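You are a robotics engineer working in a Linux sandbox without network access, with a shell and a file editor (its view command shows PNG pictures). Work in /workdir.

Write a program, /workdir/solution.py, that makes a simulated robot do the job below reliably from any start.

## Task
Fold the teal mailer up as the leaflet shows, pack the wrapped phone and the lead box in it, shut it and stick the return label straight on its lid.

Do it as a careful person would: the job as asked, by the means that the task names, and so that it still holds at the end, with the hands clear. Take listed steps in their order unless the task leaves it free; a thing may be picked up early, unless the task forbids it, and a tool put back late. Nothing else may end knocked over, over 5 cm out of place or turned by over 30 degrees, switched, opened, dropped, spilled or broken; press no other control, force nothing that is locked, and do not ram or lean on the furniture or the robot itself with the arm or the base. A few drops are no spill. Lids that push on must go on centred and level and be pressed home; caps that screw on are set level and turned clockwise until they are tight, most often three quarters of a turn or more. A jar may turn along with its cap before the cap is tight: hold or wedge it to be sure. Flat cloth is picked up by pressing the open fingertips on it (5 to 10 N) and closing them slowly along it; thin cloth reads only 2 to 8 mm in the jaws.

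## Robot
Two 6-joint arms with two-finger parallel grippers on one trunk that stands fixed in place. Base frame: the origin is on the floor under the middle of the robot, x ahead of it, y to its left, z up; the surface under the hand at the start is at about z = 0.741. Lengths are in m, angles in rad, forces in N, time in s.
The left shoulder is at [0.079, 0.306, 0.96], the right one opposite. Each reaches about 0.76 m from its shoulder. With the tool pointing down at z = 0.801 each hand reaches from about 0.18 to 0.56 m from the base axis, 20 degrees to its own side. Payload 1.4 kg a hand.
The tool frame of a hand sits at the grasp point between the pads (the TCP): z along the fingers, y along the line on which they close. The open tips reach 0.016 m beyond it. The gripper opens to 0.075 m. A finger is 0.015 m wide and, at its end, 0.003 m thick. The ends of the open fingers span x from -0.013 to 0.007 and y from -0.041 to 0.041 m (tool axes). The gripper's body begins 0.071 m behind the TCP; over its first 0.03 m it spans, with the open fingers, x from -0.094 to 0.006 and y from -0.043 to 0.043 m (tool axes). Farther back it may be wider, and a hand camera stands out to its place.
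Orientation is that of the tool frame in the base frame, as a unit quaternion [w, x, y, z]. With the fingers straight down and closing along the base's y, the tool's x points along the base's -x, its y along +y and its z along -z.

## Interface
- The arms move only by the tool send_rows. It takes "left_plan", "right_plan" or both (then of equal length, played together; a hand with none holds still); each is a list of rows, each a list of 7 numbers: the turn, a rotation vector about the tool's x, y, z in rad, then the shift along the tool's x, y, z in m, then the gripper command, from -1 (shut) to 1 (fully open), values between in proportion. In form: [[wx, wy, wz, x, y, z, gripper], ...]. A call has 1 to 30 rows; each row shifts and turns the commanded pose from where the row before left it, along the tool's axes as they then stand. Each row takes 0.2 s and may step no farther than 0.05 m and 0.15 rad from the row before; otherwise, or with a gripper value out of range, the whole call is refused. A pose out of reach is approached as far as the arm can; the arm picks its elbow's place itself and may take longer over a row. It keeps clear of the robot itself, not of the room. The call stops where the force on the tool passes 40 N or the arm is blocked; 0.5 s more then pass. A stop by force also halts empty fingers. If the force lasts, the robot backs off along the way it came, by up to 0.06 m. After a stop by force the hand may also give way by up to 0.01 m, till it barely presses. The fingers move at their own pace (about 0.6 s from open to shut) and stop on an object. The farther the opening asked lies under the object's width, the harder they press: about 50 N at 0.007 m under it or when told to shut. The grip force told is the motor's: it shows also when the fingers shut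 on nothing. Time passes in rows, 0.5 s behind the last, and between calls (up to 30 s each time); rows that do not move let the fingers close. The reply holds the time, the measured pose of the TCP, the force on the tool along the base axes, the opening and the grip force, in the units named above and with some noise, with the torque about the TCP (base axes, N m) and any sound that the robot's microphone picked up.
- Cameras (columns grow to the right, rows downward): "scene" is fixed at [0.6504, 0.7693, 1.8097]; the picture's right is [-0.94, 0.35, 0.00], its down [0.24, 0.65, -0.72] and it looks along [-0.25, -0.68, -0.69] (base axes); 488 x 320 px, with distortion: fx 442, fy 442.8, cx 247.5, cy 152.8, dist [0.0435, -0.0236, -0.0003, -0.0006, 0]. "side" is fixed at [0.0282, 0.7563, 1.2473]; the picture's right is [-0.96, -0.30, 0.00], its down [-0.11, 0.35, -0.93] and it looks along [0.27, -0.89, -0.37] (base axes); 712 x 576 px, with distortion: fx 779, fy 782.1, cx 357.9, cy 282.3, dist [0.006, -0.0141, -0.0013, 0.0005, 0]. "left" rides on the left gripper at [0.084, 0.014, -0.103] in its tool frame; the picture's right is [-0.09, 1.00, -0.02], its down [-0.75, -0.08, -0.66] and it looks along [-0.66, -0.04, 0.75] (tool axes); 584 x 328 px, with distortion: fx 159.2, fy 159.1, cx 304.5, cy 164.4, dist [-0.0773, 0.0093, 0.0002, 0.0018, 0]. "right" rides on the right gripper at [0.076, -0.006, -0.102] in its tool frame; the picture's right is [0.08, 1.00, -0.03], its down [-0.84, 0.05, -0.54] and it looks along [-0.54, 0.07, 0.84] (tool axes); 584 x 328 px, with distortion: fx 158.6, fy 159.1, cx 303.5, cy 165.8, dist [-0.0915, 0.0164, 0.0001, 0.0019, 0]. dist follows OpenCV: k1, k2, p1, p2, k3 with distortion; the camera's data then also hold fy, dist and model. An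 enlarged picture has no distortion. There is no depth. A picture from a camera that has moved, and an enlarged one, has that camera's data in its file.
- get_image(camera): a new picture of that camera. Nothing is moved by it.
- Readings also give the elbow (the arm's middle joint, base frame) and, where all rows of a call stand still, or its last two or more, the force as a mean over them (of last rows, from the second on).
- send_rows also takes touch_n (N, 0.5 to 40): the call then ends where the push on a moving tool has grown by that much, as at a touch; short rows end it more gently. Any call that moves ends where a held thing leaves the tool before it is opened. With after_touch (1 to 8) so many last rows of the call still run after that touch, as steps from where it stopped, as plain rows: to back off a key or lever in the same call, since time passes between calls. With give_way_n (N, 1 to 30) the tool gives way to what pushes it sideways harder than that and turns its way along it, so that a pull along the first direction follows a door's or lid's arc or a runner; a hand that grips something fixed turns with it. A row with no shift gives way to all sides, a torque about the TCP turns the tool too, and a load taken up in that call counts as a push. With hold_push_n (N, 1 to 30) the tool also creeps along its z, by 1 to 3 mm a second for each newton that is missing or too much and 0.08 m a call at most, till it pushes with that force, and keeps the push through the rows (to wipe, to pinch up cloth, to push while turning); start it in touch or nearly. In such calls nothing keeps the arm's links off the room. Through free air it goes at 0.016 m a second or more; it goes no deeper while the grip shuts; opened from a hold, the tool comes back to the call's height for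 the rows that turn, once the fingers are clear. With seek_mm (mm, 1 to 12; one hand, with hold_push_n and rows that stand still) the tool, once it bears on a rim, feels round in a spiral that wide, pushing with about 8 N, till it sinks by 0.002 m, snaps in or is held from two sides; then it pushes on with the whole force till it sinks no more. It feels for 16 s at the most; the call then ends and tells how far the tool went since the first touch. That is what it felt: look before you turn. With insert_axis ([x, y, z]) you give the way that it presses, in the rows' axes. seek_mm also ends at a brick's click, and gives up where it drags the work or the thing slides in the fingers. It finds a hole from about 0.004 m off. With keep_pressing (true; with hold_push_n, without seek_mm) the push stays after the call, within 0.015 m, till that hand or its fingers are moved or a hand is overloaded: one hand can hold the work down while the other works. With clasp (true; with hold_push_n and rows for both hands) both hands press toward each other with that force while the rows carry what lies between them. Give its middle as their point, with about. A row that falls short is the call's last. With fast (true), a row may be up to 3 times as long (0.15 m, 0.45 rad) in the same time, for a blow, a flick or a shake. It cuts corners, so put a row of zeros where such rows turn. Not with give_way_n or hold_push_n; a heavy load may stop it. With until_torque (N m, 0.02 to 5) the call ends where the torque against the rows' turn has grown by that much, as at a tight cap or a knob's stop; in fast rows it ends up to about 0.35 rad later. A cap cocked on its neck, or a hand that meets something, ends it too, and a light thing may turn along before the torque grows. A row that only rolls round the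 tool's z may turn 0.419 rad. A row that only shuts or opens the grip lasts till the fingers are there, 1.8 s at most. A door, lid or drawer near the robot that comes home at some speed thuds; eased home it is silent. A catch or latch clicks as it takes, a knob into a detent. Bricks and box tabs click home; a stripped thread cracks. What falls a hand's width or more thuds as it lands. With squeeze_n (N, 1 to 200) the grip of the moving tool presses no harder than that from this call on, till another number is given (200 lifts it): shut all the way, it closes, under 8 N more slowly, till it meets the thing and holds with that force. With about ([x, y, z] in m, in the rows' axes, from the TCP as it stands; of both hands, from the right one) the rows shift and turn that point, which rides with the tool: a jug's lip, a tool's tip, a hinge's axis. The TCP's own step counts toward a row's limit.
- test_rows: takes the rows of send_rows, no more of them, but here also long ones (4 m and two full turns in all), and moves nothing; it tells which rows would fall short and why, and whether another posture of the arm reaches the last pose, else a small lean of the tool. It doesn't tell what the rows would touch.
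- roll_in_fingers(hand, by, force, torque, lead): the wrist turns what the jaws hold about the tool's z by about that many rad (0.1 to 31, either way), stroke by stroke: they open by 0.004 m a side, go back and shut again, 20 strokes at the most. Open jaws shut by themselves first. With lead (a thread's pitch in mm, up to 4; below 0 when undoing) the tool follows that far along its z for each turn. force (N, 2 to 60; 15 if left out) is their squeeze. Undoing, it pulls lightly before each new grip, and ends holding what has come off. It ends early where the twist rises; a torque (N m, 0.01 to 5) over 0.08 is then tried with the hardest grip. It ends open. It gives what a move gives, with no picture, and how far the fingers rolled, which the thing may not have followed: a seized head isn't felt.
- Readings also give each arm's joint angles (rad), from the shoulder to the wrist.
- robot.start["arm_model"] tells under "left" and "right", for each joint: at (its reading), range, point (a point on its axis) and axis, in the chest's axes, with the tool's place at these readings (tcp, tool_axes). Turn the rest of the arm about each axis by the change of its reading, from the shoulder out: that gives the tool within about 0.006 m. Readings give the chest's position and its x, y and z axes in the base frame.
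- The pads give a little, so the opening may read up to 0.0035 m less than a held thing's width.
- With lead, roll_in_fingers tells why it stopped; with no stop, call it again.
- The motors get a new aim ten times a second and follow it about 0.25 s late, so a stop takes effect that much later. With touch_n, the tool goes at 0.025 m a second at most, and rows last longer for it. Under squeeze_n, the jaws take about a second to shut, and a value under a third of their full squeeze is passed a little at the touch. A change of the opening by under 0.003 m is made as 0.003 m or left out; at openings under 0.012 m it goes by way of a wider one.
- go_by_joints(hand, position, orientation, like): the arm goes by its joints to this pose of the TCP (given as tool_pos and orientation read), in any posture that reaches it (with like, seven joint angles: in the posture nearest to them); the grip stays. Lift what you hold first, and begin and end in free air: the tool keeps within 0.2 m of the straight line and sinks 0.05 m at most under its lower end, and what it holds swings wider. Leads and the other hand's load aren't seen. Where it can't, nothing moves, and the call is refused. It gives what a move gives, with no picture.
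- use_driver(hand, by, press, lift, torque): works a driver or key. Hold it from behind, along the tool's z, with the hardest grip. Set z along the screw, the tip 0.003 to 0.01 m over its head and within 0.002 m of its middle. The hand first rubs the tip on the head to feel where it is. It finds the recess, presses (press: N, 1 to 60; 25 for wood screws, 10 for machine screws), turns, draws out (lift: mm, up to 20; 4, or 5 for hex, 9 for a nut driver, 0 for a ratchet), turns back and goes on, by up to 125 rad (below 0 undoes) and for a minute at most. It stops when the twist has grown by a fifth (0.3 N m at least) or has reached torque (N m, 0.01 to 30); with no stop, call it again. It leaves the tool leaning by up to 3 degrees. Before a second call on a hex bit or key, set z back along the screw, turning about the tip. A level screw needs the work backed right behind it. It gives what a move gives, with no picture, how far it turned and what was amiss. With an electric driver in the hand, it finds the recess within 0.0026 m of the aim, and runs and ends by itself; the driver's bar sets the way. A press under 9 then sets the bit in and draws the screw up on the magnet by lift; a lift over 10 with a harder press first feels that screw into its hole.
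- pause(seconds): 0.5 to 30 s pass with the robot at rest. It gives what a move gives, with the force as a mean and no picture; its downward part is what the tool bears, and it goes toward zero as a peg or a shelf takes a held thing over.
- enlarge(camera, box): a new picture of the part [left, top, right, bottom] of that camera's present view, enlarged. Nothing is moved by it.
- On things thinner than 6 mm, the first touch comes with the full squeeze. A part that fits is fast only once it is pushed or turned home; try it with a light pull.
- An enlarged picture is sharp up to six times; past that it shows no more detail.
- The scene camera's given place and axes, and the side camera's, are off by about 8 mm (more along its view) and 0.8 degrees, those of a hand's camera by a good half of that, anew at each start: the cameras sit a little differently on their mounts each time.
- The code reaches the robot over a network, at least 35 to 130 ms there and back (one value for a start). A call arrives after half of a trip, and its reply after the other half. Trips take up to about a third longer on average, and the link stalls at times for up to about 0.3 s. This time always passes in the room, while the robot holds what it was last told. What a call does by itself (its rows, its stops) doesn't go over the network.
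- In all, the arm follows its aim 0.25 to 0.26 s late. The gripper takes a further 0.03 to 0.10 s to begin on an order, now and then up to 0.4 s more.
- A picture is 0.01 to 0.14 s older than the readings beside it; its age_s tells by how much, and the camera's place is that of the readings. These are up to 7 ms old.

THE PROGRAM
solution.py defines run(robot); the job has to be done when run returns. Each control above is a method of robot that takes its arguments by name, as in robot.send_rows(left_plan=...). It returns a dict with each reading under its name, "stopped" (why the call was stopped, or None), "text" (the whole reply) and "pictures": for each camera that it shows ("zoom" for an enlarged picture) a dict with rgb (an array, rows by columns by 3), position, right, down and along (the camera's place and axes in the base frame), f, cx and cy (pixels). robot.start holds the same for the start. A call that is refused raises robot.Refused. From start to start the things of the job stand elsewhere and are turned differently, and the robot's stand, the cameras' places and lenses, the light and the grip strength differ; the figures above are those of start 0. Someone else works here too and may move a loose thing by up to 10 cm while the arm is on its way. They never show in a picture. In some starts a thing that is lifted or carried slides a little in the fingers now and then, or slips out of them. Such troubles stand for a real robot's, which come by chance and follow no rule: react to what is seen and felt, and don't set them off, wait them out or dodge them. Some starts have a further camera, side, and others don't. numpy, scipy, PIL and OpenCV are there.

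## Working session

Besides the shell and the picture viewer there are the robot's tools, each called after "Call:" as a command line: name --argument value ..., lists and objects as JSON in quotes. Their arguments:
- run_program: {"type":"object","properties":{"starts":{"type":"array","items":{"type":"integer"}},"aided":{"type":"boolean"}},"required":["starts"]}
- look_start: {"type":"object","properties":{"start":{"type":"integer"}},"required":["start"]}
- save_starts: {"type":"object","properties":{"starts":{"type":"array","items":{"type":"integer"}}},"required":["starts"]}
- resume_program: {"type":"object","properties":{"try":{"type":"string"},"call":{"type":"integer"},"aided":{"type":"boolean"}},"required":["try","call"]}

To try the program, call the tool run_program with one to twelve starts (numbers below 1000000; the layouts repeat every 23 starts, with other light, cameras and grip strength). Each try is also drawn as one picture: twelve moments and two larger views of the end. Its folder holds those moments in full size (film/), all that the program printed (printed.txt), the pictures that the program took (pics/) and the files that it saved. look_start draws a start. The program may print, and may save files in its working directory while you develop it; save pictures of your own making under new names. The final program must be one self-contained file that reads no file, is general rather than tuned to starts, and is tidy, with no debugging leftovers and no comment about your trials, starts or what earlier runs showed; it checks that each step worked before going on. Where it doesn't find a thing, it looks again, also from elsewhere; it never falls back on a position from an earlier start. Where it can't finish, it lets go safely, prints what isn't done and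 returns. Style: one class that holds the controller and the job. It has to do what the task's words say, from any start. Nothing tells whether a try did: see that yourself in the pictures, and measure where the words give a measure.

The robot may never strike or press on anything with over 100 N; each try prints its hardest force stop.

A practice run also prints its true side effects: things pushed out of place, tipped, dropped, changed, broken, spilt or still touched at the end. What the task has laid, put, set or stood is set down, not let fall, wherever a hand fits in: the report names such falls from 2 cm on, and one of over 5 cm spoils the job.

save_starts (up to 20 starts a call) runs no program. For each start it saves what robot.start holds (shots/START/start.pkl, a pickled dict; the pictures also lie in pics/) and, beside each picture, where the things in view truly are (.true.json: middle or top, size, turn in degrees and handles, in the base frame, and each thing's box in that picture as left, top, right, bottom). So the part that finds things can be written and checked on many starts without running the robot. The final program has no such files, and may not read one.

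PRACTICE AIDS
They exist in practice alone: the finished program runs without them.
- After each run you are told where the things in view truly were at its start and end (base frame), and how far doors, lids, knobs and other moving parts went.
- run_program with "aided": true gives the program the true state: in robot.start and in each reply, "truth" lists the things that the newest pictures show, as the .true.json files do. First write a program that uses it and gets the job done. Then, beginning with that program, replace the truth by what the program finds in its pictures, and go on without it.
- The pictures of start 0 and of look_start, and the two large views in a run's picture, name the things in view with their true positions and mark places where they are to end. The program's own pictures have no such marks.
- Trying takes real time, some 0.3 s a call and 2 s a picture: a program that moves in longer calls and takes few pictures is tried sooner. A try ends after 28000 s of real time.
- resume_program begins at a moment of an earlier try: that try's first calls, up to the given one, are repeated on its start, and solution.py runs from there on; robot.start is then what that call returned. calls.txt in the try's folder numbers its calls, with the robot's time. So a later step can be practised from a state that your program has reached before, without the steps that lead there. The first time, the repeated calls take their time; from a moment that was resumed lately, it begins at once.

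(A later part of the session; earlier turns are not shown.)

```bash
cd /workdir/src; sed -n 1,290p e_fold.py
```

```text
    # ------------------------------------------------------------ folding

    def ready(self, *hands):
        """Bring hands to where they overlook the mailer, with the fingers out of the line of sight."""
        for hand in hands:
            self.fly(hand, self.at(hand, 205, max(-85, 260 - self.box[0, 3]), 140, 3,
                                   np.clip((self.box[0, 3] - 340) / 6, 0, 12)), 110)

    def drag(self):
        """Slide the blank to the work place with a hand on each outer wall."""
        shift, spots = self.bench @ inv(self.box), {}
        for hand in HANDS:
            options = [self.at(hand, 120, v, 1, 10, back, roll).pose
                       for v, roll, back in product((-10, 35, 85), (90, 60), (0, 10, 20, 30))
                       if v < 56 or not self.folds["back wall"]]
            spots[hand] = min(options, key=lambda spot: round(sum(
                self.shortfall(hand, raised(frame, height)) for frame in (spot, shift @ spot) for height in (0, 50))))
            self.fly(hand, Aim(raised(spots[hand], 20), 0), 90)
        self.move_both({hand: [spots[hand], Aim(spots[hand], 0, (0, 0, -3))] for hand in HANDS}, 40)
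        ends = {hand: shift @ self.tip(hand) for hand in HANDS}
        aims = {hand: shift @ spots[hand] for hand in HANDS}
        for _ in range(3):
            self.move_both({hand: [Aim(aims[hand], 0, (0, 0, -3))] for hand in HANDS}, 40)
            aims = {hand: pose((ends[hand] - self.tip(hand))[:3, 3].clip(-15, 15) * (0.8, 0.8, 0)) @ aims[hand]
                    for hand in HANDS}
        self.move_both({hand: [shift @ spots[hand], raised(shift @ spots[hand], 90)] for hand in HANDS})
        self.box = self.bench
        self.look()

    def tow(self):
        """Slide the mailer to the work place by its upright front wall."""
        hand = min(HANDS, key=lambda hand: round(self.shortfall(hand, self.wall_grip(hand, height=80).pose)))
        self.take_front_wall(hand)
        self.move(hand, self.wall_grip(hand))
        self.box = self.bench
        self.move(hand, self.wall_grip(hand, height=6), speed=40)
        self.leave_front_wall(hand)
        self.ready(*HANDS)
        self.look()

    def shove(self):
        """Slide the shut mailer to the work place with the left fingertips on its lid."""
        def pads(w, force=0):
            return self.at("left", 0, -10, w, 0, 20, 0, 70, push=(0, 0, -force))

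        self.fly("left", pads(80), 110)
        self.move("left", pads(58), pads(58, 4), speed=40)
        self.box = self.bench
        self.move("left", pads(58, 4), pads(58), pads(80), speed=40)
        self.ready("left")
        self.look(hands=["left"])

    def put_in_place(self, tolerance=35):
        """Bring the mailer to the work place, if it lies farther from it than a tolerance and can be taken hold of."""
        if 20 < self.folds["lid"] <= 85:
            return
        for _ in range(4):
            if distance(self.box, self.bench) < tolerance:
                return
            slide = self.shove if self.folds["lid"] > 85 else self.tow if self.folds["front wall"] > 68 else self.drag
            slide()
        if distance(self.box, self.bench) > 35:
            raise Unfinished("the mailer could not be slid to where both hands reach it")

    def hold(self, hand, u, v, out, back, roll, force, height=80):
        """Press the card onto the table with shut fingers, leaning back farther if the reach asks for it."""
        while back < 45 and self.box[0, 3] + v > 420 and self.shortfall(hand, self.at(hand, u, v, 40, out, back, roll).pose) > 1:
            back += 4
        spot = self.at(hand, u, v, 2, out, back, roll).pose
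        self.fly(hand, Aim(raised(spot, 20), 0), height)
        self.move(hand, spot, Aim(spot, 0, (0, 0, -force)), speed=40)

    def let_go(self, hand):
        spot = self.arms[hand].goal
        self.move(hand, spot, raised(spot, 20), speed=60)

    def bite(self, tilt, angle=32):
        """Turn the flat left wing up by its edge, which sticks to a pad that was seated on the table; the angle reached."""
        hand = "left"

        def pad(turn, beyond, above=0, force=0, press=0):
            reach, height = 82.5 + 50 * cos(turn) + beyond, 50 * sin(turn) + 6 * sin(tilt) + above
            return self.at(hand, reach, 174, height, 8 - 0.4 * turn, tilt, 0, 20, 1, (-force, 0, -press))

        self.fly(hand, pad(0, 6, 10), 30)
        self.settle(hand)
        self.move(hand, pad(0, 6, -1.5), pad(0, 6, -1.5, 0, 3), speed=18)
        self.move(hand, *[pad(0, -3, -1.5, force, 3) for force in (0, 2, 4, 6)], speed=18)
        for force in (8, 10, 12):
            if self.box[:3, 0] @ (self.tip(hand) - pad(0, 0).pose)[:3, 3] >= 0:
                break
            self.move(hand, pad(0, -3, -1.5, force, 3))
        self.move(hand, pad(0, -3, -1.5, 5, 4), pad(0, -3, -1.5, 5, 18), pad(0, -3, -1.5, 6, 18))
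        self.move(hand, pad(0, -3, 0, 6))
        seat, turn, reached = self.tip(hand)[2, 3], 0, 0
        while turn < angle + 10 and reached < angle - 3:
            turn += np.clip((angle - reached) / 3, 2, 8)
            self.move(hand, pad(turn, -3, 0, 6), speed=15)
            rise = np.degrees(np.arcsin(np.clip((self.tip(hand)[2, 3] - seat) / 46, 0, 1)))
            if norm((self.tip(hand) - pad(rise, -3).pose)[:2, 3]) > 12:
                break
            reached = rise
        self.move(hand, pad(turn, -3, 0, 3), pad(turn, 0), pad(turn / 2, 14, 12), pad(turn / 2, 24, 12), speed=40)
        self.shot(half=30, p=self.tip(hand)[:3, 3], save=False);self.note('bite',tilt,reached,'rest',self.ang('left lid wing'))
        return reached

    def scoop(self, tilt):
        """Catch the raised edge of the left wing with shut fingers, and roll them in under it."""
        hand, low = "left", 6 * sin(tilt) - 1

        def fingers(u, w, out, force=0, press=0):
            return self.at(hand, u, 174, low + w, out, tilt, push=(-force, 0, -press))

        self.move(hand, fingers(141, 12, 18), speed=60)
        self.settle(hand)
        self.move(hand, fingers(141, 0, 18), fingers(141, 0, 18, 0, 2),
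                  *[fingers(131, 0, 18, force, 2) for force in (0, 2, 4, 5)], speed=18)
        self.move(hand, fingers(129, 8, 26, 3), fingers(122, 13, 46), speed=18)
        self.move(hand, self.at(hand, 114, 172, 10, 60, 20), speed=30)
        self.shot(half=60, p=self.tip(hand)[:3, 3], save=False);self.where(hand, 'scoop')

    def overlap(self, touch, name, angle):
        """How far shut fingers would sink into a panel's outer face, were it folded by an angle, and that way."""
        index = NAMES.index(name)
        frame = self.box @ panel_frames({**self.folds, name: angle})[index]
        points = apply(inv(frame), self.bulk(Aim(touch, 0))[:2 * len(FINGER)])
        return CARD + points[panel_at(points) == index, 2].max(initial=-99), frame[:3, 2]

    def against(self, hand, name, angle, spot, lean):
        """An aim that lays the shut fingers on a panel's outer face, were it folded by an angle."""
        frame = self.box @ panel_frames({**self.folds, name: angle})[NAMES.index(name)]
        touch = pose(apply(frame, (SIDE[hand] * spot[0], spot[1], 0)), self.at(hand, 0, 0, 0, *lean).pose[:3, :3])
        depth, inward = self.overlap(touch, name, angle)
        touch = pose(-depth * inward) @ touch
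        return Aim(raised(touch, max(0, self.box[2, 3] + 6 - touch[2, 3])), 0)

    def crease(self, hand, name, finger, start, turn):
        """Fold a panel well over and hold it there, so that it springs back only to about square."""
        self.move(hand, *[finger(angle) for angle in np.linspace(start, turn, 8)], speed=50)
        aim = turn
        for _ in range(4):
            angles = np.arange(turn + 5, turn - 40, -1)
            felt = next((angle for angle in angles if self.overlap(self.tip(hand), name, angle)[0] > 0), turn - 40)
            if felt > turn - 2 or aim > turn + 28:
                break
            aim += min(1.3 * (turn - felt), 14)
            self.move(hand, finger(aim), speed=50)
        self.wait(3)
        self.shot(save=False);self.where(hand, 'over %.0f' % turn)

    def press_wall(self, hand, name, finger, start, force):
        """Fold a wall over till its ears bear on the sides, and press it on from there."""
        self.move(hand, *[finger(angle) for angle in np.linspace(start, 160, 7)], speed=50)
        push = self.box[:3, :3] @ (0, -0.55 * force * PANELS[name].outward[1], -force)
        self.move(hand, finger(160)._replace(push=push))
        self.wait(3)
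        self.shot(save=False);self.where(hand, 'pressed %.0f' % force)
        self.move(hand, finger(160), *[finger(angle) for angle in (135, 110, 85, 70)], speed=70)

    def raise_back_wall(self):
        """Get the left fingers under the lid by way of its wing, and sweep the back wall up."""
        hand = "left"
        tilt = next((tilt for tilt in range(0, 36, 3)
                     if self.shortfall(hand, self.at(hand, 100, 174, 30, -6, tilt).pose) < 0.5), 36)
        self.hold("right", 60, 175, 20, 15, 0, 16)
        self.watch(hand)
        self.fly(hand, self.at(hand, 130, 174, 40, 8, tilt, 0, 20), 70)
        if any(self.bite(tilt) > 20 for _ in range(3)):
            self.scoop(tilt)
            self.let_go("right")
            self.hold("right", -20, -34, 25, 10, 90, 12)
            path = [(70, 168, 9, 62, 20), (70, 155, 22, 69, 14), (70, 130, 42, 72, 6), (70, 105, 56, 72, 0),
                    (70, 80, 60, 72, 0), (70, 55, 52, 68, -2), (70, 25, 40, 64, -4), (70, 63, 48, 66, -2),
                    (70, 100, 30, 68, 3), (165, 100, 50, 55, 12)]
            self.move(hand, *[self.at(hand, *point) for point in path], speed=40)
        self.let_go("right")
        self.ready(*HANDS)
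        self.folds.update({"back wall": 48, "left lid wing": 19})
        self.look("back wall", "left lid wing")

    def crease_back_wall(self, force=11):
        hand = "left"

        def finger(angle):
            return self.against(hand, "back wall", angle, (68, np.interp(angle, (85, 160), (103, 110))), (np.interp(angle, (70, 130), (70, 60)), -3, 0))

        self.hold("right", -22, -92, 5, 38, 90, 12, 50)
        self.watch(hand)
        way_in = [self.at(hand, *point) for point in ((180, 60, 80, 40, 10), (165, 108, 42, 60, 10), (70, 105, 30, 62, 5))]
        self.move(hand, *way_in)
        self.move(hand, self.at(hand, 70, 88, 50, 68, 0), speed=50)
        self.press_wall(hand, "back wall", finger, 85, force)
        self.move(hand, *way_in[::-1])
        self.let_go("right")
        self.ready(*HANDS)
        self.folds.update({"back wall": 85, "left back ear": -10, "right back ear": -10})
        self.look("back wall")

    def turned(self, aim, point, axes):
        """An aim turned about a point of the mailer's frame."""
        return aim._replace(pose=self.box @ pose(point, axes) @ pose(np.negative(point)) @ inv(self.box) @ aim.pose)

    def on_wing(self, hand, u, w, out, gap, forward, fold=0):
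        """An aim with a wing of the upright lid between the fingers, were the lid tilted forward and the wing folded."""
        aim = self.turned(self.at(hand, u, 56, w, out, 0, 90, gap), (SIDE[hand] * 82.5, 56, 0), rz(-SIDE[hand] * fold))
        return self.turned(aim, (0, 56, 0), rx(forward))

    def raise_front_wall(self):
        """Tip the mailer by the lid's right wing, so that the left fingers get under the front wall."""
        hand, tilt = "left", self.folds["back wall"] - 87

        def wing(u, w, gap, forward=tilt):
            return self.on_wing("right", u, w, 45, gap, forward)

        def edge(angle, gap=0, radius=32):
            return self.turned(self.at(hand, 62, -56, radius, 10, 0, 90, gap), (0, -56, 0), rx(90 - angle))

        upright = wing(114, 126, 0, 6)
        self.move("right", wing(160, 150, 60), wing(114, 126, 60))
        self.watch(hand)
        self.grip("right", 13)
        self.squeeze("right", 15)
        self.move("right", upright, self.turned(upright, (138, 0, 0), ry(12)), speed=40)
        self.fly(hand, self.at(hand, 62, -140, 22, 5, 30, 90, 60, -1), 90)
        self.move(hand, self.at(hand, 62, -92, 22, 5, 43, 90, 60, -1), speed=50)
        self.move_both({"right": [upright], hand: [self.at(hand, 62, -88, 23, 5, 43, 90, 30, -1)]}, speed=40)
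        self.move(hand, self.at(hand, 62, -88, 21, 5, 43, 90, 13, -1), speed=20)
        self.squeeze(hand, 25)
        self.move_both({"right": [wing(114, 126, 0)], hand: [edge(47)]}, speed=50)
        self.release("right", 60)
        self.move("right", wing(165, 150, 60), speed=70)
        self.move(hand, *[edge(angle) for angle in (65, 85, 105)], speed=50)
        self.move(hand, *[edge(angle) for angle in (85, 65)], speed=50)
        self.release(hand, 30)
        self.move(hand, edge(65, 30, 80), self.at(hand, 90, -120, 90, 30, 20, 90))
        self.ready(*HANDS)
        self.folds["front wall"] = 50
        self.look("front wall")

    def crease_front_wall(self):
        hand = "left"

        def finger(angle):
            return self.against(hand, "front wall", angle, (68, -np.interp(angle, (45, 90), (106, 100))), (42, 20, 90))

        self.hold("right", 0, 22, 42, 10, 90, 12, 100)
        self.watch(hand)
        start = 38
        self.move(hand, self.at(hand, 90, -125, 90, 42, 20, 90), self.at(hand, 68, -125, 35, 42, 20, 90), finger(start))
        self.press_wall(hand, "front wall", finger, start, 1)
        self.let_go("right")
        self.ready(*HANDS)
        self.folds["front wall"] = 85
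        self.look("front wall", "left front ear", "right front ear")

    def fold_ear(self, hand, end, turn=148):
        """Sweep an ear inward, low down and with the very fingertips, so that its wall stays up."""
        name, sign = f"{hand} {end} ear", 1 if end == "back" else -1
        # Along the ear's turn: its angle, the finger's place on the flat blank, and its lean out and back.
        course = np.transpose({"back": [(-15, 129, 82, 50, 26), (50, 129, 70, 50, 26), (90, 129, 68, 48, 28), (140, 129, 67, 30, 38)],
                               "front": [(-15, 131, 72, 48, 24), (50, 130, 68, 52, 20), (90, 129, 68, 53, 16), (140, 129, 67, 52, 15)]}[end])

        def finger(angle):
            u, v, out, back = (np.interp(angle, course[0], values) for values in course[1:])
            return self.against(hand, name, angle, (u, sign * v), (out, back, 0))

        def beside(aim, outward, upward):
            return Aim(pose(self.box[:3, :3] @ (outward * SIDE[hand], 0, upward)) @ aim.pose, 0)

        start = self.folds[name] - 15
        self.move(hand, beside(finger(start), 35, 40), finger(start))
        self.crease(hand, name, finger, start, turn)
        self.move(hand, *[finger(angle) for angle in np.linspace(turn, 60, 5)[1:]], speed=60)
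        self.move(hand, beside(finger(60), 45, 40))
        self.folds[name] = 0.57 * turn

    def wall_grip(self, hand, gap=0, press=0, height=4):
        """An aim with the front wall between the fingers, one of which stands on the base."""
        return self.at(hand, 47, -56 - gap / 12, height, 28, 1.5, 90, gap, push=(0, 0, -press))

    def take_front_wall(self, hand):
        self.fly(hand, self.wall_grip(hand, 40, height=75), 80)
        self.watch(OTHER[hand])
        self.move(hand, self.wall_grip(hand, 40, height=25), self.wall_grip(hand, 13, height=6), speed=60)
        self.settle(hand)
        self.watch(OTHER[hand])
        self.squeeze(hand, 3)
        self.move(hand, self.wall_grip(hand), self.wall_grip(hand, press=8), speed=20)
        self.squeeze(hand, 30)
```

```bash
cd /workdir/src; sed -n 290,530p e_fold.py
```

```text
        self.squeeze(hand, 30)
        self.folds["front wall"] = 88

    def leave_front_wall(self, hand):
        self.move(hand, self.arms[hand].goal)
        self.release(hand, 24)
        self.move(hand, raised(self.arms[hand].goal, 80))

    def flatten_wing(self, hand):
        """Bend a wing back to where it is out of the way of the ear and the side."""
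        tilt, fold = self.folds["back wall"] - 87, self.folds[hand + " lid wing"]
        self.move(hand, self.on_wing(hand, 160, 140, 40, 60, tilt), self.on_wing(hand, 118, 120, 33, 60, tilt),
                  self.on_wing(hand, 118, 120, 33, 13, tilt, fold / 2))
        self.squeeze(hand, 15)
        self.move(hand, *[self.on_wing(hand, 118, 120, 33, 0, 12, angle) for angle in (0, -16, -32)], speed=40)
        self.wait(2)
        self.move(hand, self.on_wing(hand, 118, 120, 33, 0, 0), speed=40)
        self.release(hand, 60)
        self.move(hand, self.on_wing(hand, 165, 140, 40, 60, 0), speed=70)
        self.ready(hand)
        self.folds[hand + " lid wing"] = 0
        self.look(hands=[hand])

    def fold_ears(self, hand):
        self.take_front_wall(OTHER[hand])
        self.look(hands=[hand])
        if self.folds[hand + " lid wing"] > 5:
            self.flatten_wing(hand)
        for end in ("back", "front"):
            if self.folds[f"{hand} {end} ear"] < 62:
                self.fold_ear(hand, end)
        self.leave_front_wall(OTHER[hand])
        self.ready(*HANDS)
        self.look(f"{hand} back ear", f"{hand} front ear")

    def straddle(self, hand, outer, bend):
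        """The inner finger on a side's inner wall, and the outer finger behind its outer wall, at these folds."""
        out = np.interp(outer + bend, (90, 135, 180, 265), (48, 40, 28, 0))
        u = 91 + 58 * cos(outer) + 40 * cos(outer + bend) - 6 * sin(bend / 2) ** 2
        w = 58 * sin(outer) + 40 * sin(outer + bend) + 3 * sin(bend)
        upto = min(outer, 90)
        gap = min((95 + 58 * cos(upto) - u) / cos(out), ((95 - u) * sin(upto) + w * cos(upto)) / sin(upto + out))
        return self.at(hand, u, -8, w, out, min(40, 12 + (outer + bend) / 7), 0, np.clip(gap, 14 * (bend > 20), OPEN), -1)

    def side_grip(self, hand, press=0, tip=0, v=9, w=7, gap=0):
        """An aim with a side's two ears between the fingers, which stand on the card; tipped to that side."""
        aim = self.at(hand, 89, v, w, 0, 35, 0, gap, push=(0, 0, -press))
        return self.turned(aim, (SIDE[hand] * 91, 0, 0), ry(SIDE[hand] * tip))

    def right_back_wall(self, hand):
        """Draw the back wall upright again by its ear."""
        def ear(angle, gap=0, press=0, w=32):
            return self.turned(self.side_grip(hand, press, v=21, w=w, gap=gap), (0, 56, 0), rx(angle - 90))

        self.take_front_wall(OTHER[hand])
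        self.look(hands=[hand])
        start = self.folds["back wall"]
        self.fly(hand, ear(start, 34, w=65), 100)
        self.move(hand, ear(start, 34), ear(start, 13), speed=50)
        self.squeeze(hand, 10)
        self.move(hand, ear(84, press=3), ear(94, press=6), speed=20)
        self.see(hand, 'drawn')
        self.move(hand, ear(90))
        self.leave_side(hand)
        self.leave_front_wall(OTHER[hand])
        self.ready(*HANDS)
        self.folds["back wall"] = 84
        self.look()

    def take_side(self, hand):
        """Pinch both ears of a side, and bear down on the base.

        The ears sink with the fingers. The opposite side rolls home only if that leaves their walls just short of square.
        """
        loose = not self.folds[hand + " outer wall"]
        height = 10 if loose else 9
        self.fly(hand, self.side_grip(hand, v=-10, w=80, gap=34), 100)
        self.watch(OTHER[hand])
        self.move(hand, self.side_grip(hand, w=height, gap=34), speed=50)
        self.watch(OTHER[hand])
        for tolerance in (2.6, 2.6, 2.6, 3, 3, 3.5, 4, 5):
            self.move(hand, self.side_grip(hand, w=height, gap=13), speed=50)
            self.settle(hand, 0.8)
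            self.where(hand, 'set %.1f' % height)
            self.squeeze(hand, 15)
            self.move(hand, self.side_grip(hand, 10), speed=20)
            self.folds.update({"front wall": 88, "back wall": 88})
            self.look(hands=[OTHER[hand]])
            short = 87 - np.array([self.folds["front wall"], self.folds["back wall"]])
            if not loose or abs(short).max() < tolerance:
                return
            height += np.clip(0.6 * short.mean(), -2, 3)
            self.move(hand, self.side_grip(hand))
            self.release(hand, 13)
        raise Unfinished("the front and back walls could not be held square")

    def leave_side(self, hand):
        self.move(hand, self.arms[hand].goal)
        self.release(hand, 30)
        self.move(hand, self.side_grip(hand, v=-10, w=80, gap=30))

    def fold_side(self, hand):
        """Roll a side over its ears and home, while the other hand holds the opposite side."""
        other = OTHER[hand]
        parts = [f"{hand} {part}" for part in ("outer wall", "wall top", "inner wall", "front ear", "back ear")]
        if self.folds["back wall"] < 82 and not self.folds[other + " outer wall"]:
            self.right_back_wall(other)
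        self.take_side(other)
        if self.folds[parts[0]]:
            sprung = self.straddle(hand, 45, 85)
            self.fly(hand, Aim(raised(sprung.pose, 30), OPEN), 130)
            self.move(hand, sprung, self.straddle(hand, 70, 90), self.straddle(hand, 92, 90), speed=35)
        else:
            self.move(other, self.side_grip(other, 1, 11), speed=30)
            self.fly(hand, self.at(hand, 222, -8, 30, 35, 15, 0), 110)
            self.move(hand, self.at(hand, 186, -8, 18, 45, 15, 0), speed=50)
            self.move(other, self.side_grip(other, 1), self.side_grip(other, 10), speed=30)
            self.move(hand, *[self.straddle(hand, outer, 14) for outer in (25, 40, 55, 70, 80)], speed=35)
            self.move(hand, *[self.straddle(hand, 92, bend) for bend in (15, 35, 55, 75, 90)], speed=35)
        self.see(hand, 'bent', -1)
        self.lock_side(hand)
        self.leave_side(other)
        self.ready(*HANDS)
        self.folds.update(dict.fromkeys(parts, 90))
        self.look(or_else=[dict(zip(parts, angles)) for angles in ((50, 31, 72), (0, 0, 0))])

    def lock_side(self, hand):
        """Pinch a side's inner wall to its outer wall, and pull it down till its tabs click."""
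        def pinch(w, gap=0, press=0):
            return self.at(hand, 91, -2, w, 0, 38, 0, gap, push=(0, 0, -press))

        clicks = self.clicks
        self.move(hand, *[self.straddle(hand, 90, bend)._replace(push=(0, 0, -2)) for bend in (112, 135, 155)], speed=35)
        self.move(hand, pinch(26, 13), speed=20)
        for force in (6, 14, 30):
            self.squeeze(hand, force)
            self.wait(1)
            if self.opening(hand) < 8:
                self.move(hand, pinch(18, press=9 + force / 2), speed=10)
                self.see(hand, 'down')
                self.move(hand, pinch(18))
            if self.clicks >= clicks + 2:
                break
        self.release(hand, 13)
        self.move(hand, pinch(22, 50))
        self.fly(hand, self.at(hand, 100, -40, 100, 10, 30, 0, 60), 90)

    def fold_wing(self, hand):
        """Sweep a wing round with one finger, and pinch it toward the lid with the other behind that."""
        def finger(angle, radius=38, gap=None):
            depth = radius * sin(angle)
            gap = gap or max(14, depth + 10)
            aim = self.at(hand, 86 + radius * cos(angle), 58 - min(depth, gap), 112, 52, 0, 90, gap, -1)
            return self.turned(aim, (0, 56, 58), rx(5))

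        last = finger(140, 42 if self.folds[hand + " lid wing"] < 60 else 50, 13)
        self.take_front_wall(OTHER[hand])
        self.move(hand, self.at(hand, 165, 20, 120, 45, 5, 90, 14), self.at(hand, 160, 80, 110, 52, 0, 90, 14))
        self.move(hand, finger(-35, 48), *map(finger, (0, 20, 40, 65, 90, 110, 130)),
                  last._replace(push=self.box[:3, :3] @ (-SIDE[hand], 0, 0.6)), speed=35)
        self.see(hand, 'wing', -1)
        self.wait(3)
        self.move(hand, finger(140, 42, 50), finger(90, 50, 70), finger(45, 75, 70), speed=50)
        self.move(hand, self.at(hand, 165, 20, 120, 45, 5, 90, 50))
        self.leave_front_wall(OTHER[hand])
        self.ready(*HANDS)
        self.folds[hand + " lid wing"] = 90
        self.look("lid", hand + " lid wing")

    def on_tuck(self, u, lid, tuck, radius, back, gap, finger, push):
        """An aim for the left hand on the tuck flap, were the lid and the flap folded by these angles."""
        v = 56 - 110 * sin(lid) - radius * sin(lid + tuck)
        w = 58 + 110 * cos(lid) + radius * cos(lid + tuck)
        return self.turned(self.at("left", u, v, w, 30, 0, 90, gap, finger, push), (0, v, w), rx(back))

    def crease_tuck(self):
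        """Pinch the tuck flap and bend it over while bearing down, so that the mailer stays put."""
        hand = "left"

        def pinch(lid, tuck, gap=0, radius=25, push=(0, 0, 0)):
            return self.on_tuck(15, lid, tuck, radius, lid + tuck, gap, 0, push)

        lid = self.folds["lid"] + self.folds["back wall"] - 90
        self.fly(hand, pinch(lid, 0, 50, 70), 240)
        self.move(hand, pinch(lid, 0, 50), pinch(lid, 0, 13), speed=60)
        self.watch("right")
        self.squeeze(hand, 30)
        self.move(hand, pinch(-2, 0, push=(0, 0, -8)), pinch(-6, 25, push=(0, 1.5, -8)), pinch(-9, 50, push=(0, 1.5, -8)), speed=40)
        self.move(hand, pinch(-12, 80, push=(0, 1.5, -8)), pinch(-14, 104, push=(0, 1.5, -8)), speed=40)
        self.wait(2)
        self.see(hand, '100')
        self.move(hand, pinch(-7, 85, push=(0, 1, -6)), pinch(0, 60), speed=40)
        self.release(hand, 30)
        self.move(hand, pinch(0, 60, 30, 75))
        self.ready(hand)
        self.folds["tuck flap"] = 60
        self.look("lid", "tuck flap")

    def shut_lid(self):
        """Pinch the tuck flap toward the lid, swing both down, let the flap go inside the front wall and press it home.

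        The right fingers lie behind the back wall meanwhile, so that the mailer cannot slide out of the pinch.
        """
        hand = "left"

        def wedge(lid, tuck=112, radius=38, slant=27, spare=0, force=1.5):
            back = min(lid - slant, 45)
            gap = min(OPEN, (radius * sin(tuck) + 1.5) / cos(back - lid) + spare)
            return self.on_tuck(-22, lid, tuck, radius, back, gap, -1, rx(lid - 10) @ (0, 0, -force))

        def press(w, back, gap, force):
            return self.turned(self.at(hand, -22, -15, w, 30, 0, 90, gap, 1, (0, 0, -force)), (0, -15, w), rx(back))

        behind = [self.at("right", *point) for point in ((175, 50, 90, 45), (150, 82, 40, 58), (20, 78, 26, 60))]
        lid, tuck = self.folds["lid"] + self.folds["back wall"] - 90, self.folds["tuck flap"]
        pinched = np.clip(lid, 23, 42)
        self.fly(hand, wedge(lid, tuck - 20, 43, -10, 25, 0), 220)
        self.settle(hand)
        self.watch("right")
        self.move("right", *behind)
        self.move("right", self.at("right", 20, 68, 26, 60), speed=30)
        self.follow(hand, *[wedge(*shape) for shape in np.linspace((lid, tuck, 42, -8, 12), (pinched, 110, 38, 27, 4), 7)],
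                    *map(wedge, np.linspace(pinched, 72, 7)))
        self.see(hand, 'l72', -1)
        self.move(hand, press(79, 28, 42, 2), press(77, 0, 48, 2), press(76, 0, 70, 2), speed=30)
        self.move(hand, press(60, 0, 70, 2), press(58, 0, 70, 6), speed=20)
        self.see(hand, 'press', 1)
        self.move("right", *behind[::-1])
        self.let_go(hand)
        self.ready(*HANDS)
        self.wait(3)
        self.folds.update({"lid": 91, "tuck flap": 88})
        self.peek('free')
        self.look("lid", or_else=[{"lid": lid, "tuck flap": tuck} for lid, tuck in product((35, 55), (45, 75))])
        if self.folds["lid"] < 70:
            self.look("lid", "tuck flap")
```

```bash
cd /workdir/src; cat f_label.py dev.py build.py x_exp.py
```

```text
    # ------------------------------------------------------------ the label

    def fit_label(self, views, top, reach=12):
        """The pose near a guess at which the label's outline is palest inside, and the share of it that is."""
        rim = lattice((-30, -45, 0), (30, 45, 0), 3)
        outward = np.trunc(rim / (30, 45, 1))
        rim, outward = (part[abs(outward).sum(1) == 1] for part in (rim, outward))
        for reach in (reach, reach / 4, reach / 16):
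            steps = np.linspace(-reach, reach, 11)
            tops = np.array([top @ pose((u, v, 0), rz(turn)) for u, v, turn in product(steps, repeat=3)])
            lines = np.array([rim + side * max(0.8, reach / 5) * outward for side in (-1, 1)])
            points = np.einsum("tij,snj->stni", tops[:, :3, :3], lines) + tops[:, None, :3, 3]
            shades = [self.sample(view.rgb[..., 0], self.project(view, points)) for view in views]
            contrast = np.nan_to_num([(inside - outside) / (inside + 10) for inside, outside in shades])
            best = contrast.clip(-0.1, 0.5).mean((0, 2)).argmax()
            top = tops[best]
        return top, (contrast[:, best].max(0) > 0.15).mean()

    def find_label(self):
        """The label's pose on its feeder, with v running from the free end into the feeder."""
        doubted = []
        for _ in range(4):
            self.survey("right", [LABEL], doubted[1:])
            top = pose(self.places[LABEL][:3, 3], rz(wrap(heading(self.places[LABEL]), 180) - 90))
            above = [pose(top[:3, 3] + (-40, 0, 90), rz(-90) @ rx(back) @ DOWN) for back in (10, 0, 20, 30)]
            self.fly("right", Aim(min(above, key=lambda spot: round(self.shortfall("right", spot))), OPEN), 160)
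            top, share = self.fit_label([self.view("right", footprint(top, (100, 130, 0)))], top)
            self.lerr(top, 'found %.2f' % share)
            if share > 0.6:
                return top
            doubted.append(self.places[LABEL])
        raise Unfinished("the return label's outline could not be made out")

    @staticmethod
    def on_label(top, grip, pitch, v=-33, w=0, gap=0):
        """An aim with the fingers above and below a label's near end; the grip is the hand's swing and roll."""
        return Aim(top @ pose((0, v, w), rx(90 - pitch) @ ry(grip[0]) @ rz(grip[1]) @ DOWN), gap)

    def pitches(self, top, grip, least):
        """The pitches, from the least up, at which the right hand reaches a label's near end."""
        return (pitch for pitch in range(least, 50, 5) if all(
            self.shortfall("right", self.on_label(top, grip, pitch, v, w).pose) < 1 for v, w in ((-58, 0), (-33, 50))))

    def laying(self, top, grip, pitch, slope, lift=0):
        """An aim at which the pinched label slopes down to where its far end is to lie, or to a lift over that."""
        return self.on_label(top, grip, pitch, 45 - 78 * cos(slope), 78 * sin(slope) + lift)

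    def plan_pinch(self, top):
        """The flattest grip and pitch with which the right hand gets to the label, and on to the lid."""
        goal, options = self.box @ LABEL_SEAT, []
        for grip in product((0, -15, 15, -30, 30, 45), (90, -90)):
            last = next(self.pitches(goal, grip, 20), None)
            options += [(max(15, first) + last / 2 + abs(grip[0]) / 8 - grip[1] / 30, grip, first, last)
                        for first in self.pitches(top, grip, 10) if last]
        for _, grip, first, last in sorted(options):
            way = self.flight(self.arms["right"].goal, self.on_label(top, grip, first, -60), 150)
            way += self.flight(self.on_label(top, grip, first).pose, self.on_label(goal, grip, last, -60), 155)
            if self.passable("right", way):
                return grip, first
        raise Unfinished("the return label is out of reach")

    def take_label(self):
        """Pinch the label's free end and lift it off its feeder; the grip that holds it."""
        hand, top = "right", self.find_label()
        grip, pitch = self.plan_pinch(top)
        self.note('grip', grip, pitch)
        self.fly(hand, self.on_label(top, grip, pitch, -60, 0, 26), 150)
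        self.settle(hand)
        self.move(hand, self.on_label(top, grip, pitch, gap=26), speed=30)
        self.settle(hand)
        self.grip(hand, 13)
        self.squeeze(hand, LABEL.squeeze)
        self.move(hand, self.on_label(top, grip, pitch, w=10), self.on_label(top, grip, pitch, -35, 60), speed=25)
        return grip

    def aim_label(self, grip):
        """Hang the label over the lid and see how it sits in the fingers; the pitch and the seat to aim for, or None."""
        source = self.arms["right"].goal
        for _ in range(3):
            goal = self.box @ LABEL_SEAT
            pitch = next(self.pitches(goal, grip, 20), 50)
            self.fly("right", self.laying(goal, grip, pitch, pitch + 8, 14), 155)
            self.settle("right")
            self.fly("left", self.at("left", -60, 40, 150, 15, 0, 90, OPEN), 150)
            if not self.has_moved("left"):
                break
            self.ready("left")
            self.fly("right", Aim(source), 155)
            self.look(hands=["left"])
            self.put_in_place()
        hanging = goal @ pose((0, 45, 14), rx(-pitch - 8)) @ pose((0, -45, 1))
        seen, share = self.fit_label([self.view("left", footprint(hanging, (100, 130, 0)))], hanging)
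        self.lab('hanging %d %.2f %s %.1f gap %.1f' % (pitch, share, (inv(hanging) @ seen)[:2, 3], heading(inv(hanging) @ seen), self.opening("right")));self.snap('left', footprint(hanging, (100, 130, 0)))
        return (pitch, goal @ inv(seen) @ hanging) if share > 0.45 else None

    def lay_label(self, grip, pitch, seat):
        """Lay the label on the lid from its far end, hold it while the fingers slide off, and press it all over."""
        def pad(v, w, force=0, gap=0, lean=(25, 0, 90)):
            return self.at("left", -LABEL_SEAT[0, 3], v, w, *lean, gap, push=(0, 0, -force))

        self.move("right", self.laying(seat, grip, pitch, pitch + 8, 14),
                  *[self.laying(seat, grip, pitch, slope) for slope in (pitch + 8, 18, 10, 3)], speed=15)
        self.move("left", pad(35, 75))
        self.move("left", pad(35, 57), pad(35, 57, 3), pad(35, 66), pad(9, 66), pad(9, 57), pad(9, 57, 4), speed=30)
        self.lab('pressed')
        self.move("right", self.on_label(seat, grip, pitch, w=8))
        self.release("right", 13)
        self.move("right", self.on_label(seat, grip, pitch, -70, 11, 13), speed=15)
        self.ready("right")
        self.let_go("left")
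        for gap, way in ((14, -1), (44, 1)):
            self.move("left", *[pad(v, w, force, gap, (0, 20, 0)) for v in way * np.arange(-40, 41, 10)
                                for w, force in ((68, 0), (57, 0), (57, 4), (57, 4), (68, 0))], speed=40)

    def stick_label(self):
        for _ in range(3):
            self.ready("left")
            grip = self.take_label()
            aim = self.aim_label(grip)
            if aim:
                return self.lay_label(grip, *aim)
        raise Unfinished("the return label could not be taken from its feeder")

    def inspect(self):
        """See that the lid is still shut and the label straight on it, and take the hands away."""
        self.fly("left", self.at("left", -20, 10, 130, 5, 22, 0, OPEN), 110)
        self.look(hands=["left"])
        goal = self.box @ LABEL_SEAT
        seen, share = self.fit_label([self.view("left", footprint(goal, (100, 130, 0)))], goal)
        self.snap('left', footprint(goal, (200, 130, 0)))
        self.ready(*HANDS)
        self.look("lid")
        self.lab('end %.2f %s %.1f' % (share, (inv(goal) @ seen)[:2, 3], heading(inv(goal) @ seen)))
        if self.folds["lid"] < 85:
            raise Unfinished("the lid has sprung open")
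        if share < 0.5 or distance(seen, goal) > 12:
            raise Unfinished("the return label does not lie straight on the lid")


# ================================================================ development harness
import pickle, base64, zlib, time, sys, traceback
np.set_printoptions(suppress=True, linewidth=220, precision=1)
OUT = open('out.txt', 'w')
def vec(a, d=0): return '(' + ','.join('%.*f' % (d, x) for x in a) + ')'
def short(n): return ''.join(w[0] for w in n.split()) if 'wing' not in n else n[0]+'W'
STRICT = True
class Spy:
    def __init__(s, robot): s.r = robot; s.n = 0; s.truth = {}; s.fresh = set(); s.take(robot.start); s.t = robot.start['time_s']
    def take(s, r, moved=True):
        if moved: s.fresh = set()
        for t in r.get('truth', []):
            n = t['name'].replace('teal mailer ', ''); s.truth[n] = t; s.fresh.add(n)
    def __getattr__(s, k):
        f = getattr(s.r, k)
        if k in ('start', 'Refused'): return f
        def g(**kw):
            r = f(**kw); s.n += 1; s.take(r, k not in ('enlarge', 'get_image', 'test_rows')); s.t = r.get('time_s', s.t)
            if k in ('send_rows', 'go_by_joints', 'pause'):
                extra = [l for l in r['text'].split('\n') if not l.startswith(('left_', 'right_', 'chest', 'time_s')) and ('joints allow' not in l or 'reach' in l or 'lean' in l) and not l.startswith('stops so far')]
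                extra += [l[-90:] for l in r['text'].split('\n') if l not in extra and re.search('click|thud|sound|heard|crack', l)]
                if extra: print('  !! call', s.n, 't%.0f' % s.t, [a for a in kw if 'plan' in a], 'STOP' if r['stopped'] else '', ' '.join(extra).replace('out of reach, approached as far as the arm can','short').replace('; the commanded pose is now the measured one','')[:330], file=OUT, flush=True)
                if r['stopped'] and STRICT and 'left the tool' not in r['text']: raise RuntimeError('force stop')
            return r
        return g
class Dev(Packer):
    saved = []
    def note(s, *a): print('[%d t%.0f c%.0f]' % (s.robot.n, s.robot.t, time.process_time()), *a, file=OUT, flush=True)
    def true_box(s):
        m = s.robot.truth['teal mailer']; return pose(1e3*np.array(m['centre']), rz(m['yaw']))
    def report(s, tag='', names=()):
        R = s.robot
        f = ' '.join('%s=%.0f%s' % (short(n), s.folds[n], '(%.0f)' % R.truth[n]['now'] if n in R.fresh else '') for n in NAMES[1:] if n in names or n in ('front wall','back wall') and s.folds[n] or abs(s.ang(n)-s.folds[n]) > 7)
        e = ''
        if 'teal mailer' in R.fresh:
            if not hasattr(s, 'G'): s.G = s.box[:3, 3] - s.true_box()[:3, 3]; s.note('gauge', s.G)
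            e = 'err %s %.1f tilt %s' % ((s.box[:2, 3] - s.G[:2] - s.true_box()[:2, 3]).round(), heading(s.box) - heading(s.true_box()), R.truth['teal mailer']['tilt'])
        s.note(tag, s.box[:2, 3].round(), '%.1f' % heading(s.box), e, f)
    def interpret(s, views, ranges, or_else=()):
        before = dict(G=getattr(s,'G',None), box=s.box, folds=dict(s.folds), ranges=ranges, or_else=or_else, n=s.robot.n, views=[(v.pose, v.f, v.centre, cv2.imencode('.png', v.rgb.round().astype(np.uint8))[1]) for v in views], truth={n: s.robot.truth[n] for n in s.robot.fresh})
        r = Packer.interpret(s, views, ranges, or_else)
        pickle.dump(dict(before, after=(s.box, s.folds)), open('look%04d.pkl' % s.robot.n, 'wb'))
        s.report('look %d %.2f' % (r.count, r.share), ranges)
        if r.share < .3 or any(abs(s.folds[n] - s.ang(n)) > 30 for n in NAMES[1:]): s.note('?? MISREAD')
        return r
    def view(s, hand, points=None, corner=None):
        v = Packer.view(s, hand, points, corner)
        if KEEP: pickle.dump(dict(view=(v.pose, v.f, v.centre, cv2.imencode('.png', v.rgb.round().astype(np.uint8))[1]), box=s.box, folds=s.folds, truth=s.robot.truth), open('view%04d.pkl' % s.robot.n, 'wb'))
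        return v
    def move_both(s, paths, speed=100):
        r = Packer.move_both(s, paths, speed)
        for h in paths:
            a = s.arms[h]
            print(SIDE[h], norm(a.push), *a.joints.round(4), *s.read_joints(h), *a.sense.round(2), *s.error_terms(h, a.joints, a.sense)[1].round(2), file=open('lag.txt', 'a'))
        return r
    def where(s, hand, tag='', finger=0):
        m = [SIDE[hand], 1, 1]; B = inv(s.box)
        s.note(tag, hand[0], vec(apply(B @ s.tip(hand), (0, -SIDE[hand]*finger*500*s.reply[hand+'_finger_gap'], 0))*m, 1), 'miss', vec(B[:3, :3] @ (s.tip(hand) - s.arms[hand].goal)[:3, 3]*m), 'rot %.0f' % np.degrees(norm(untwist(inv(s.tip(hand)) @ s.arms[hand].goal)[3:])), 'F', vec(B[:3, :3] @ s.reply[hand+'_ft_force']*m), 'gap %.1f' % (1e3*s.reply[hand+'_finger_gap']),
               ' '.join('%s=%.0f' % (short(n), s.robot.truth[n]['now']) for n in NAMES[1:] if n in s.robot.fresh and abs(s.robot.truth[n]['now']) > 2))
    def pad(s, hand, finger=1): return apply(inv(s.box) @ s.tip(hand), (0, -SIDE[hand]*finger*500*s.reply[hand+'_finger_gap'], 0))*[SIDE[hand], 1, 1]
    def ang(s, n): return s.robot.truth[n]['now'] if n in s.robot.fresh else np.nan
    def things(s):
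        s.note('things', *['%s %s %.0f err %s %.0f%s' % (t.name[:4], vec(p[:2, 3]), heading(p), vec(p[:2, 3] - s.G[:2] - 1e3*np.array(s.robot.truth[t.name]['centre'][:2])), wrap(heading(p) - s.robot.truth[t.name]['yaw'], 90), '' if t.name in s.robot.fresh else '?') for t, p in s.places.items() if t.name in s.robot.truth])
    def shot(s, cam='side', half=170, p=None, save=True):
        S = s.cams.get(cam)
        if S is None: return
        q = apply(inv(s.camera_pose(S)), apply(s.box, (0, 20, 60)) if p is None else p); u = S['f']*q[:2]/q[2] + (S['cx'], S['cy']); k = half*S['f']/q[2]; H, W = S['shape']
        r = s.robot.enlarge(camera=cam, box=[int(max(0, u[0]-k*W/H)), int(max(0, u[1]-k)), int(min(W, u[0]+k*W/H)), int(min(H, u[1]+k))])
        if save: cv2.imwrite('s%04d.png' % s.robot.n, r['pictures']['zoom']['rgb'][..., ::-1])
    def peek(s, tag='', *names):
        s.shot(); s.shot('scene', save=False); R = s.robot
        for h in HANDS:
            if not {'front wall','back wall'} <= R.fresh: R.get_image(camera=h)
        B = inv(s.box); m = R.truth['teal mailer']
        loc = lambda n: vec(apply(B, 1e3*np.array(R.truth[n]['centre']) + s.G)) if n in R.fresh else '?'
        s.note(tag, loc('teal mailer'), 'yaw %.0f tilt %s' % (m['yaw'] - heading(s.box), m['tilt']), *[short(n) + loc(n) for n in names], *['%s=%.0f' % (short(n), R.truth[n]['now']) for n in NAMES[1:] if n in R.fresh and abs(R.truth[n]['now']) > 2 and (abs(R.truth[n]['now'] - s.folds[n]) > 6 or n in NAMES[1:3])])
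    def snap(s, hand, points=None):
        v = s.view(hand, points); cv2.imwrite('s%04d.png' % s.robot.n, np.uint8(v.rgb[::-1, ::-1, ::-1]))
    def see(s, hand, tag='', finger=0):
        s.peek(); s.robot.fresh = set(); s.where(hand, tag, finger)
    def ok(s, x): assert x
    def adopt(s):
        s.peek('adopt'); m = s.true_box(); s.box = pose(np.r_[m[:2, 3] + s.G[:2], s.box[2, 3]], m[:3, :3])
        for n in NAMES[1:]: s.folds[n] = s.robot.truth[n]['now'] if n in s.robot.fresh else s.folds[n]
    def checkpoint(s, name):
        d = {k: v for k, v in s.__dict__.items() if k not in ('robot', 'reply')}; d['places'] = {t.name: p for t, p in s.places.items()}
        pickle.dump(dict(d=d, n=s.robot.n, key=s.reply['left_joint angles']+s.reply['right_joint angles']), open('ck_%s.pkl' % name, 'wb')); s.note('== checkpoint', name, 'call', s.robot.n)
def run(robot):
    spy = Spy(robot); stages = STAGES
    if RESUME:
        key = np.array(robot.start['left_joint angles']+robot.start['right_joint angles'])
        ck = min(pickle.loads(zlib.decompress(base64.b64decode(RESUME))), key=lambda c: abs(key-c['key']).max())
        job = Dev.__new__(Dev); job.__dict__.update(ck['d']); job.robot = spy; job.reply = robot.start; spy.n = ck['n']; job.clicks = 0
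        for a in job.arms.values(): a.sent = getattr(a, 'sent', a.joints + a.sense*DEAD_BAND)
        job.places = {t: ck['d']['places'][t.name] for t in (PHONE, LEAD_BOX, LABEL) if t.name in ck['d'].get('places', {})}
    else:
        job = Dev(spy); job.cams = {k: dict({a: b for a, b in v.items() if a != 'rgb'}, shape=v['rgb'].shape[:2]) for k, v in robot.start['pictures'].items()}
    try:
        for name in stages:
            getattr(job, name)(); job.wait(0.5); job.checkpoint(name)
    except Exception:
        job.note('FAILED', repr(sys.exc_info()[1]), [(f.name, f.lineno) for f in traceback.extract_tb(sys.exc_info()[2])][1:])

        job.wait(0.5)
        for n in NAMES[1:]: job.folds[n] = spy.truth[n]['now'] if n in spy.truth else job.folds[n]
        job.checkpoint('fail')
#!/usr/bin/env python3
# build.py stage1,stage2 [resume: runprefix(es) checkpointname] ; env KEEP=1 saves all views
import sys,glob,os,pickle,zlib,base64
os.chdir('/workdir/src')
src=''.join(open(f).read() for f in sorted(glob.glob('[a-z]_*.py')))
res=''
ALL='calibrate,make_room,fold_back,fold_front,ears,sl,sr,pack,wings,tuck,lid,stick_label,inspect'.split(',')
if ':' in sys.argv[1]:
    a,b=sys.argv[1].split(':');sys.argv[1]=','.join(ALL[ALL.index(a) if a else 0:ALL.index(b)+1 if b else None])
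if len(sys.argv)>2:
    cks=[]
    for p in sys.argv[2].split(','):
        for f in sorted(glob.glob(f'/workdir/runs/{p}*/ck_{sys.argv[3]}.pkl')):
            cks.append(pickle.load(open(f,'rb')));print(f.split('/')[3],'call',cks[-1]['n'])
    res=base64.b64encode(zlib.compress(pickle.dumps(cks))).decode()
open('/workdir/solution.py','w').write(src+open('dev.py').read()+f"STAGES={sys.argv[1].split(',')!r}\nKEEP={os.environ.get('KEEP','')!r}\nRESUME={res!r}\n")
open('/workdir/src/lib.py','w').write(src)
compile(open('/workdir/solution.py').read(),'solution.py','exec')

    def lerr(self,top,tag=''):
        t=self.robot.truth['return label'];T=pose(1e3*np.array(t['centre'])+self.G,rz(t['yaw']));self.note(tag,'label err',vec((inv(T)@top)[:3,3],1),'%.1f'%wrap(heading(top)-t['yaw']),'' if 'return label' in self.robot.fresh else '?')

    def lab(self,tag,cam='side'):
        self.shot(cam,55,apply(self.box,(20,-10,65)),False);self.shot('scene',save=False);t=self.robot.truth['return label'];m=self.robot.truth['lid']
        self.note(tag,'label',vec(apply(inv(self.box),1e3*np.array(t['centre'])+self.G)),'%.0f'%(t['yaw']-heading(self.box)),'tilt',t['tilt'],t['foot_top_z'],'lid',vec(apply(inv(self.box),1e3*np.array(m['centre'])+self.G)),m['now'])

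    def grips(self):
        L=[(566,-201,-99),(481,-386,-92),(534,-435,-103),(376,-322,-71),(577,-269,-122),(339,-300,-90)]
        goal=self.box@pose((20,0,57))
        for x,y,yaw in L:
            top=pose((x,y,self.box[2,3]+74),rz(yaw))
            above=[pose(top[:3,3]+(-40,0,90),rz(-90)@rx(back)@DOWN) for back in (10,0,20,30)]
            self.fly("right",Aim(min(above,key=lambda spot:round(self.shortfall("right",spot))),OPEN),160)
            for grip in product((-30,-15,0,15,30,45),(90,-90)):
                p,q=self.flattest(top,grip),max(20,self.flattest(goal,grip))
                if max(p,q)>45: continue
                A=self.flight(self.arms['right'].goal,self.on_label(top,grip,p,-60,0,26),150)+[self.on_label(top,grip,p)]
                B=self.flight(A[-1].pose,self.on_label(goal,grip,q),155)
                r=[]
                for aims in (A,A+B):
                    self.answer='-';self.passable('right',aims);r.append(self.answer.replace('\n',' ')[:170])
                self.note(x,y,yaw,grip,p,q,r[0],'|',r[1] if r[1]!=r[0] else '')

    def botch(self):
        def p(l, f=2): return self.at('left', 0, 58 - 85 * sin(l), 60 + 85 * cos(l), 30, max(-10, l / 2 - 20), 90, 0, push=(0, 0, -f))
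        def pinch(lid, tuck, gap=0, radius=25, push=(0, 0, -3)): return self.on_tuck(15, lid, tuck, radius, lid + tuck, gap, 0, push)
        t = self.folds['tuck flap']
        self.fly('left', pinch(2, t, 30, 75, (0, 0, 0)), 220); self.move('left', pinch(2, t, 30, 25, (0, 0, 0)), pinch(2, t, 13, 25, (0, 0, 0))); self.squeeze('left', 20)
        self.move('left', pinch(2, t), pinch(20, 45), pinch(48, 35), speed=30); self.move('left', pinch(28, 45), speed=30); self.release('left', 30); self.move('left', pinch(28, 45, 30, 70, (0, 0, 0)))
        self.fly('left', p(15, 0), 220); self.move('left', *map(p, (30, 45, 60, 75, 90)), p(90, 5), speed=30); self.move('left', p(70, 0), p(40, 0)); self.fly('left', self.at('left', 150, -60, 170), 170)
        self.ready(*HANDS); self.folds.update({"lid": 55, "tuck flap": 45}); self.look("lid", "tuck flap")
```

```bash
cd /workdir/runs; ls -d 10* 110*; ls 108_start*/ | head -30; cat /workdir/dev/S; ls /workdir/dev /workdir
```

```text
100_start6
101_start18
102_start6
103_start18
104_start6
105_start18
106_start6
107_start6
108_start18
109_start6
110_start6
calls.txt
ck_botch.pkl
ck_lid.pkl
ck_tuck.pkl
film
film.png
lag.txt
look0626.pkl
look0638.pkl
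look0657.pkl
look0660.pkl
look0666.pkl
look0679.pkl
look0686.pkl
look0711.pkl
out.txt
pics
printed.txt
s0631.png
s0690.png
s0693.png
s0697.png
s0706.png
solution.py
#!/bin/bash
# S run from to [width]: compact part of a run's log
for d in /workdir/runs/$1; do echo "# ${d##*/}"; sed -n "${2:+/checkpoint $2/}${2:-1},/checkpoint $3/p" $d/out.txt 2>/dev/null >/dev/null; if [ -z "$2" ]; then A=1; else A="/checkpoint $2/"; fi; sed -n "$A,/checkpoint ${3:-zzz}/p" $d/out.txt | grep -v "checkpoint\|MISREAD\|left the tool" | sed 's/ tilt 0//; s/ t[0-9]* c[0-9]*\]/]/; s/rot [0-9] //; s/err \[[-0-3. ]*\] -\?0.[0-9] //' | grep -E "${4:-.}" | cut -c1-${5:-150}; done
/workdir:
dev
pics
runs
shots
solution.py
src
start0
view

/workdir/dev:
L
M
S
T
c1.py
c2.py
cal_006_start13.pkl
cal_006_start14.pkl
core0.py
core1.py
e1.py
e2.py
e3.py
e4.py
e5.py
e6.py
e7.py
e8.py
f1.py
geo.py
guard.pkl
last.sh
lay.py
layouts.pkl
mont.py
old_side.py
r1.py
r2.py
r3.py
rep.py
summ.py
util.py
vis0.py
```

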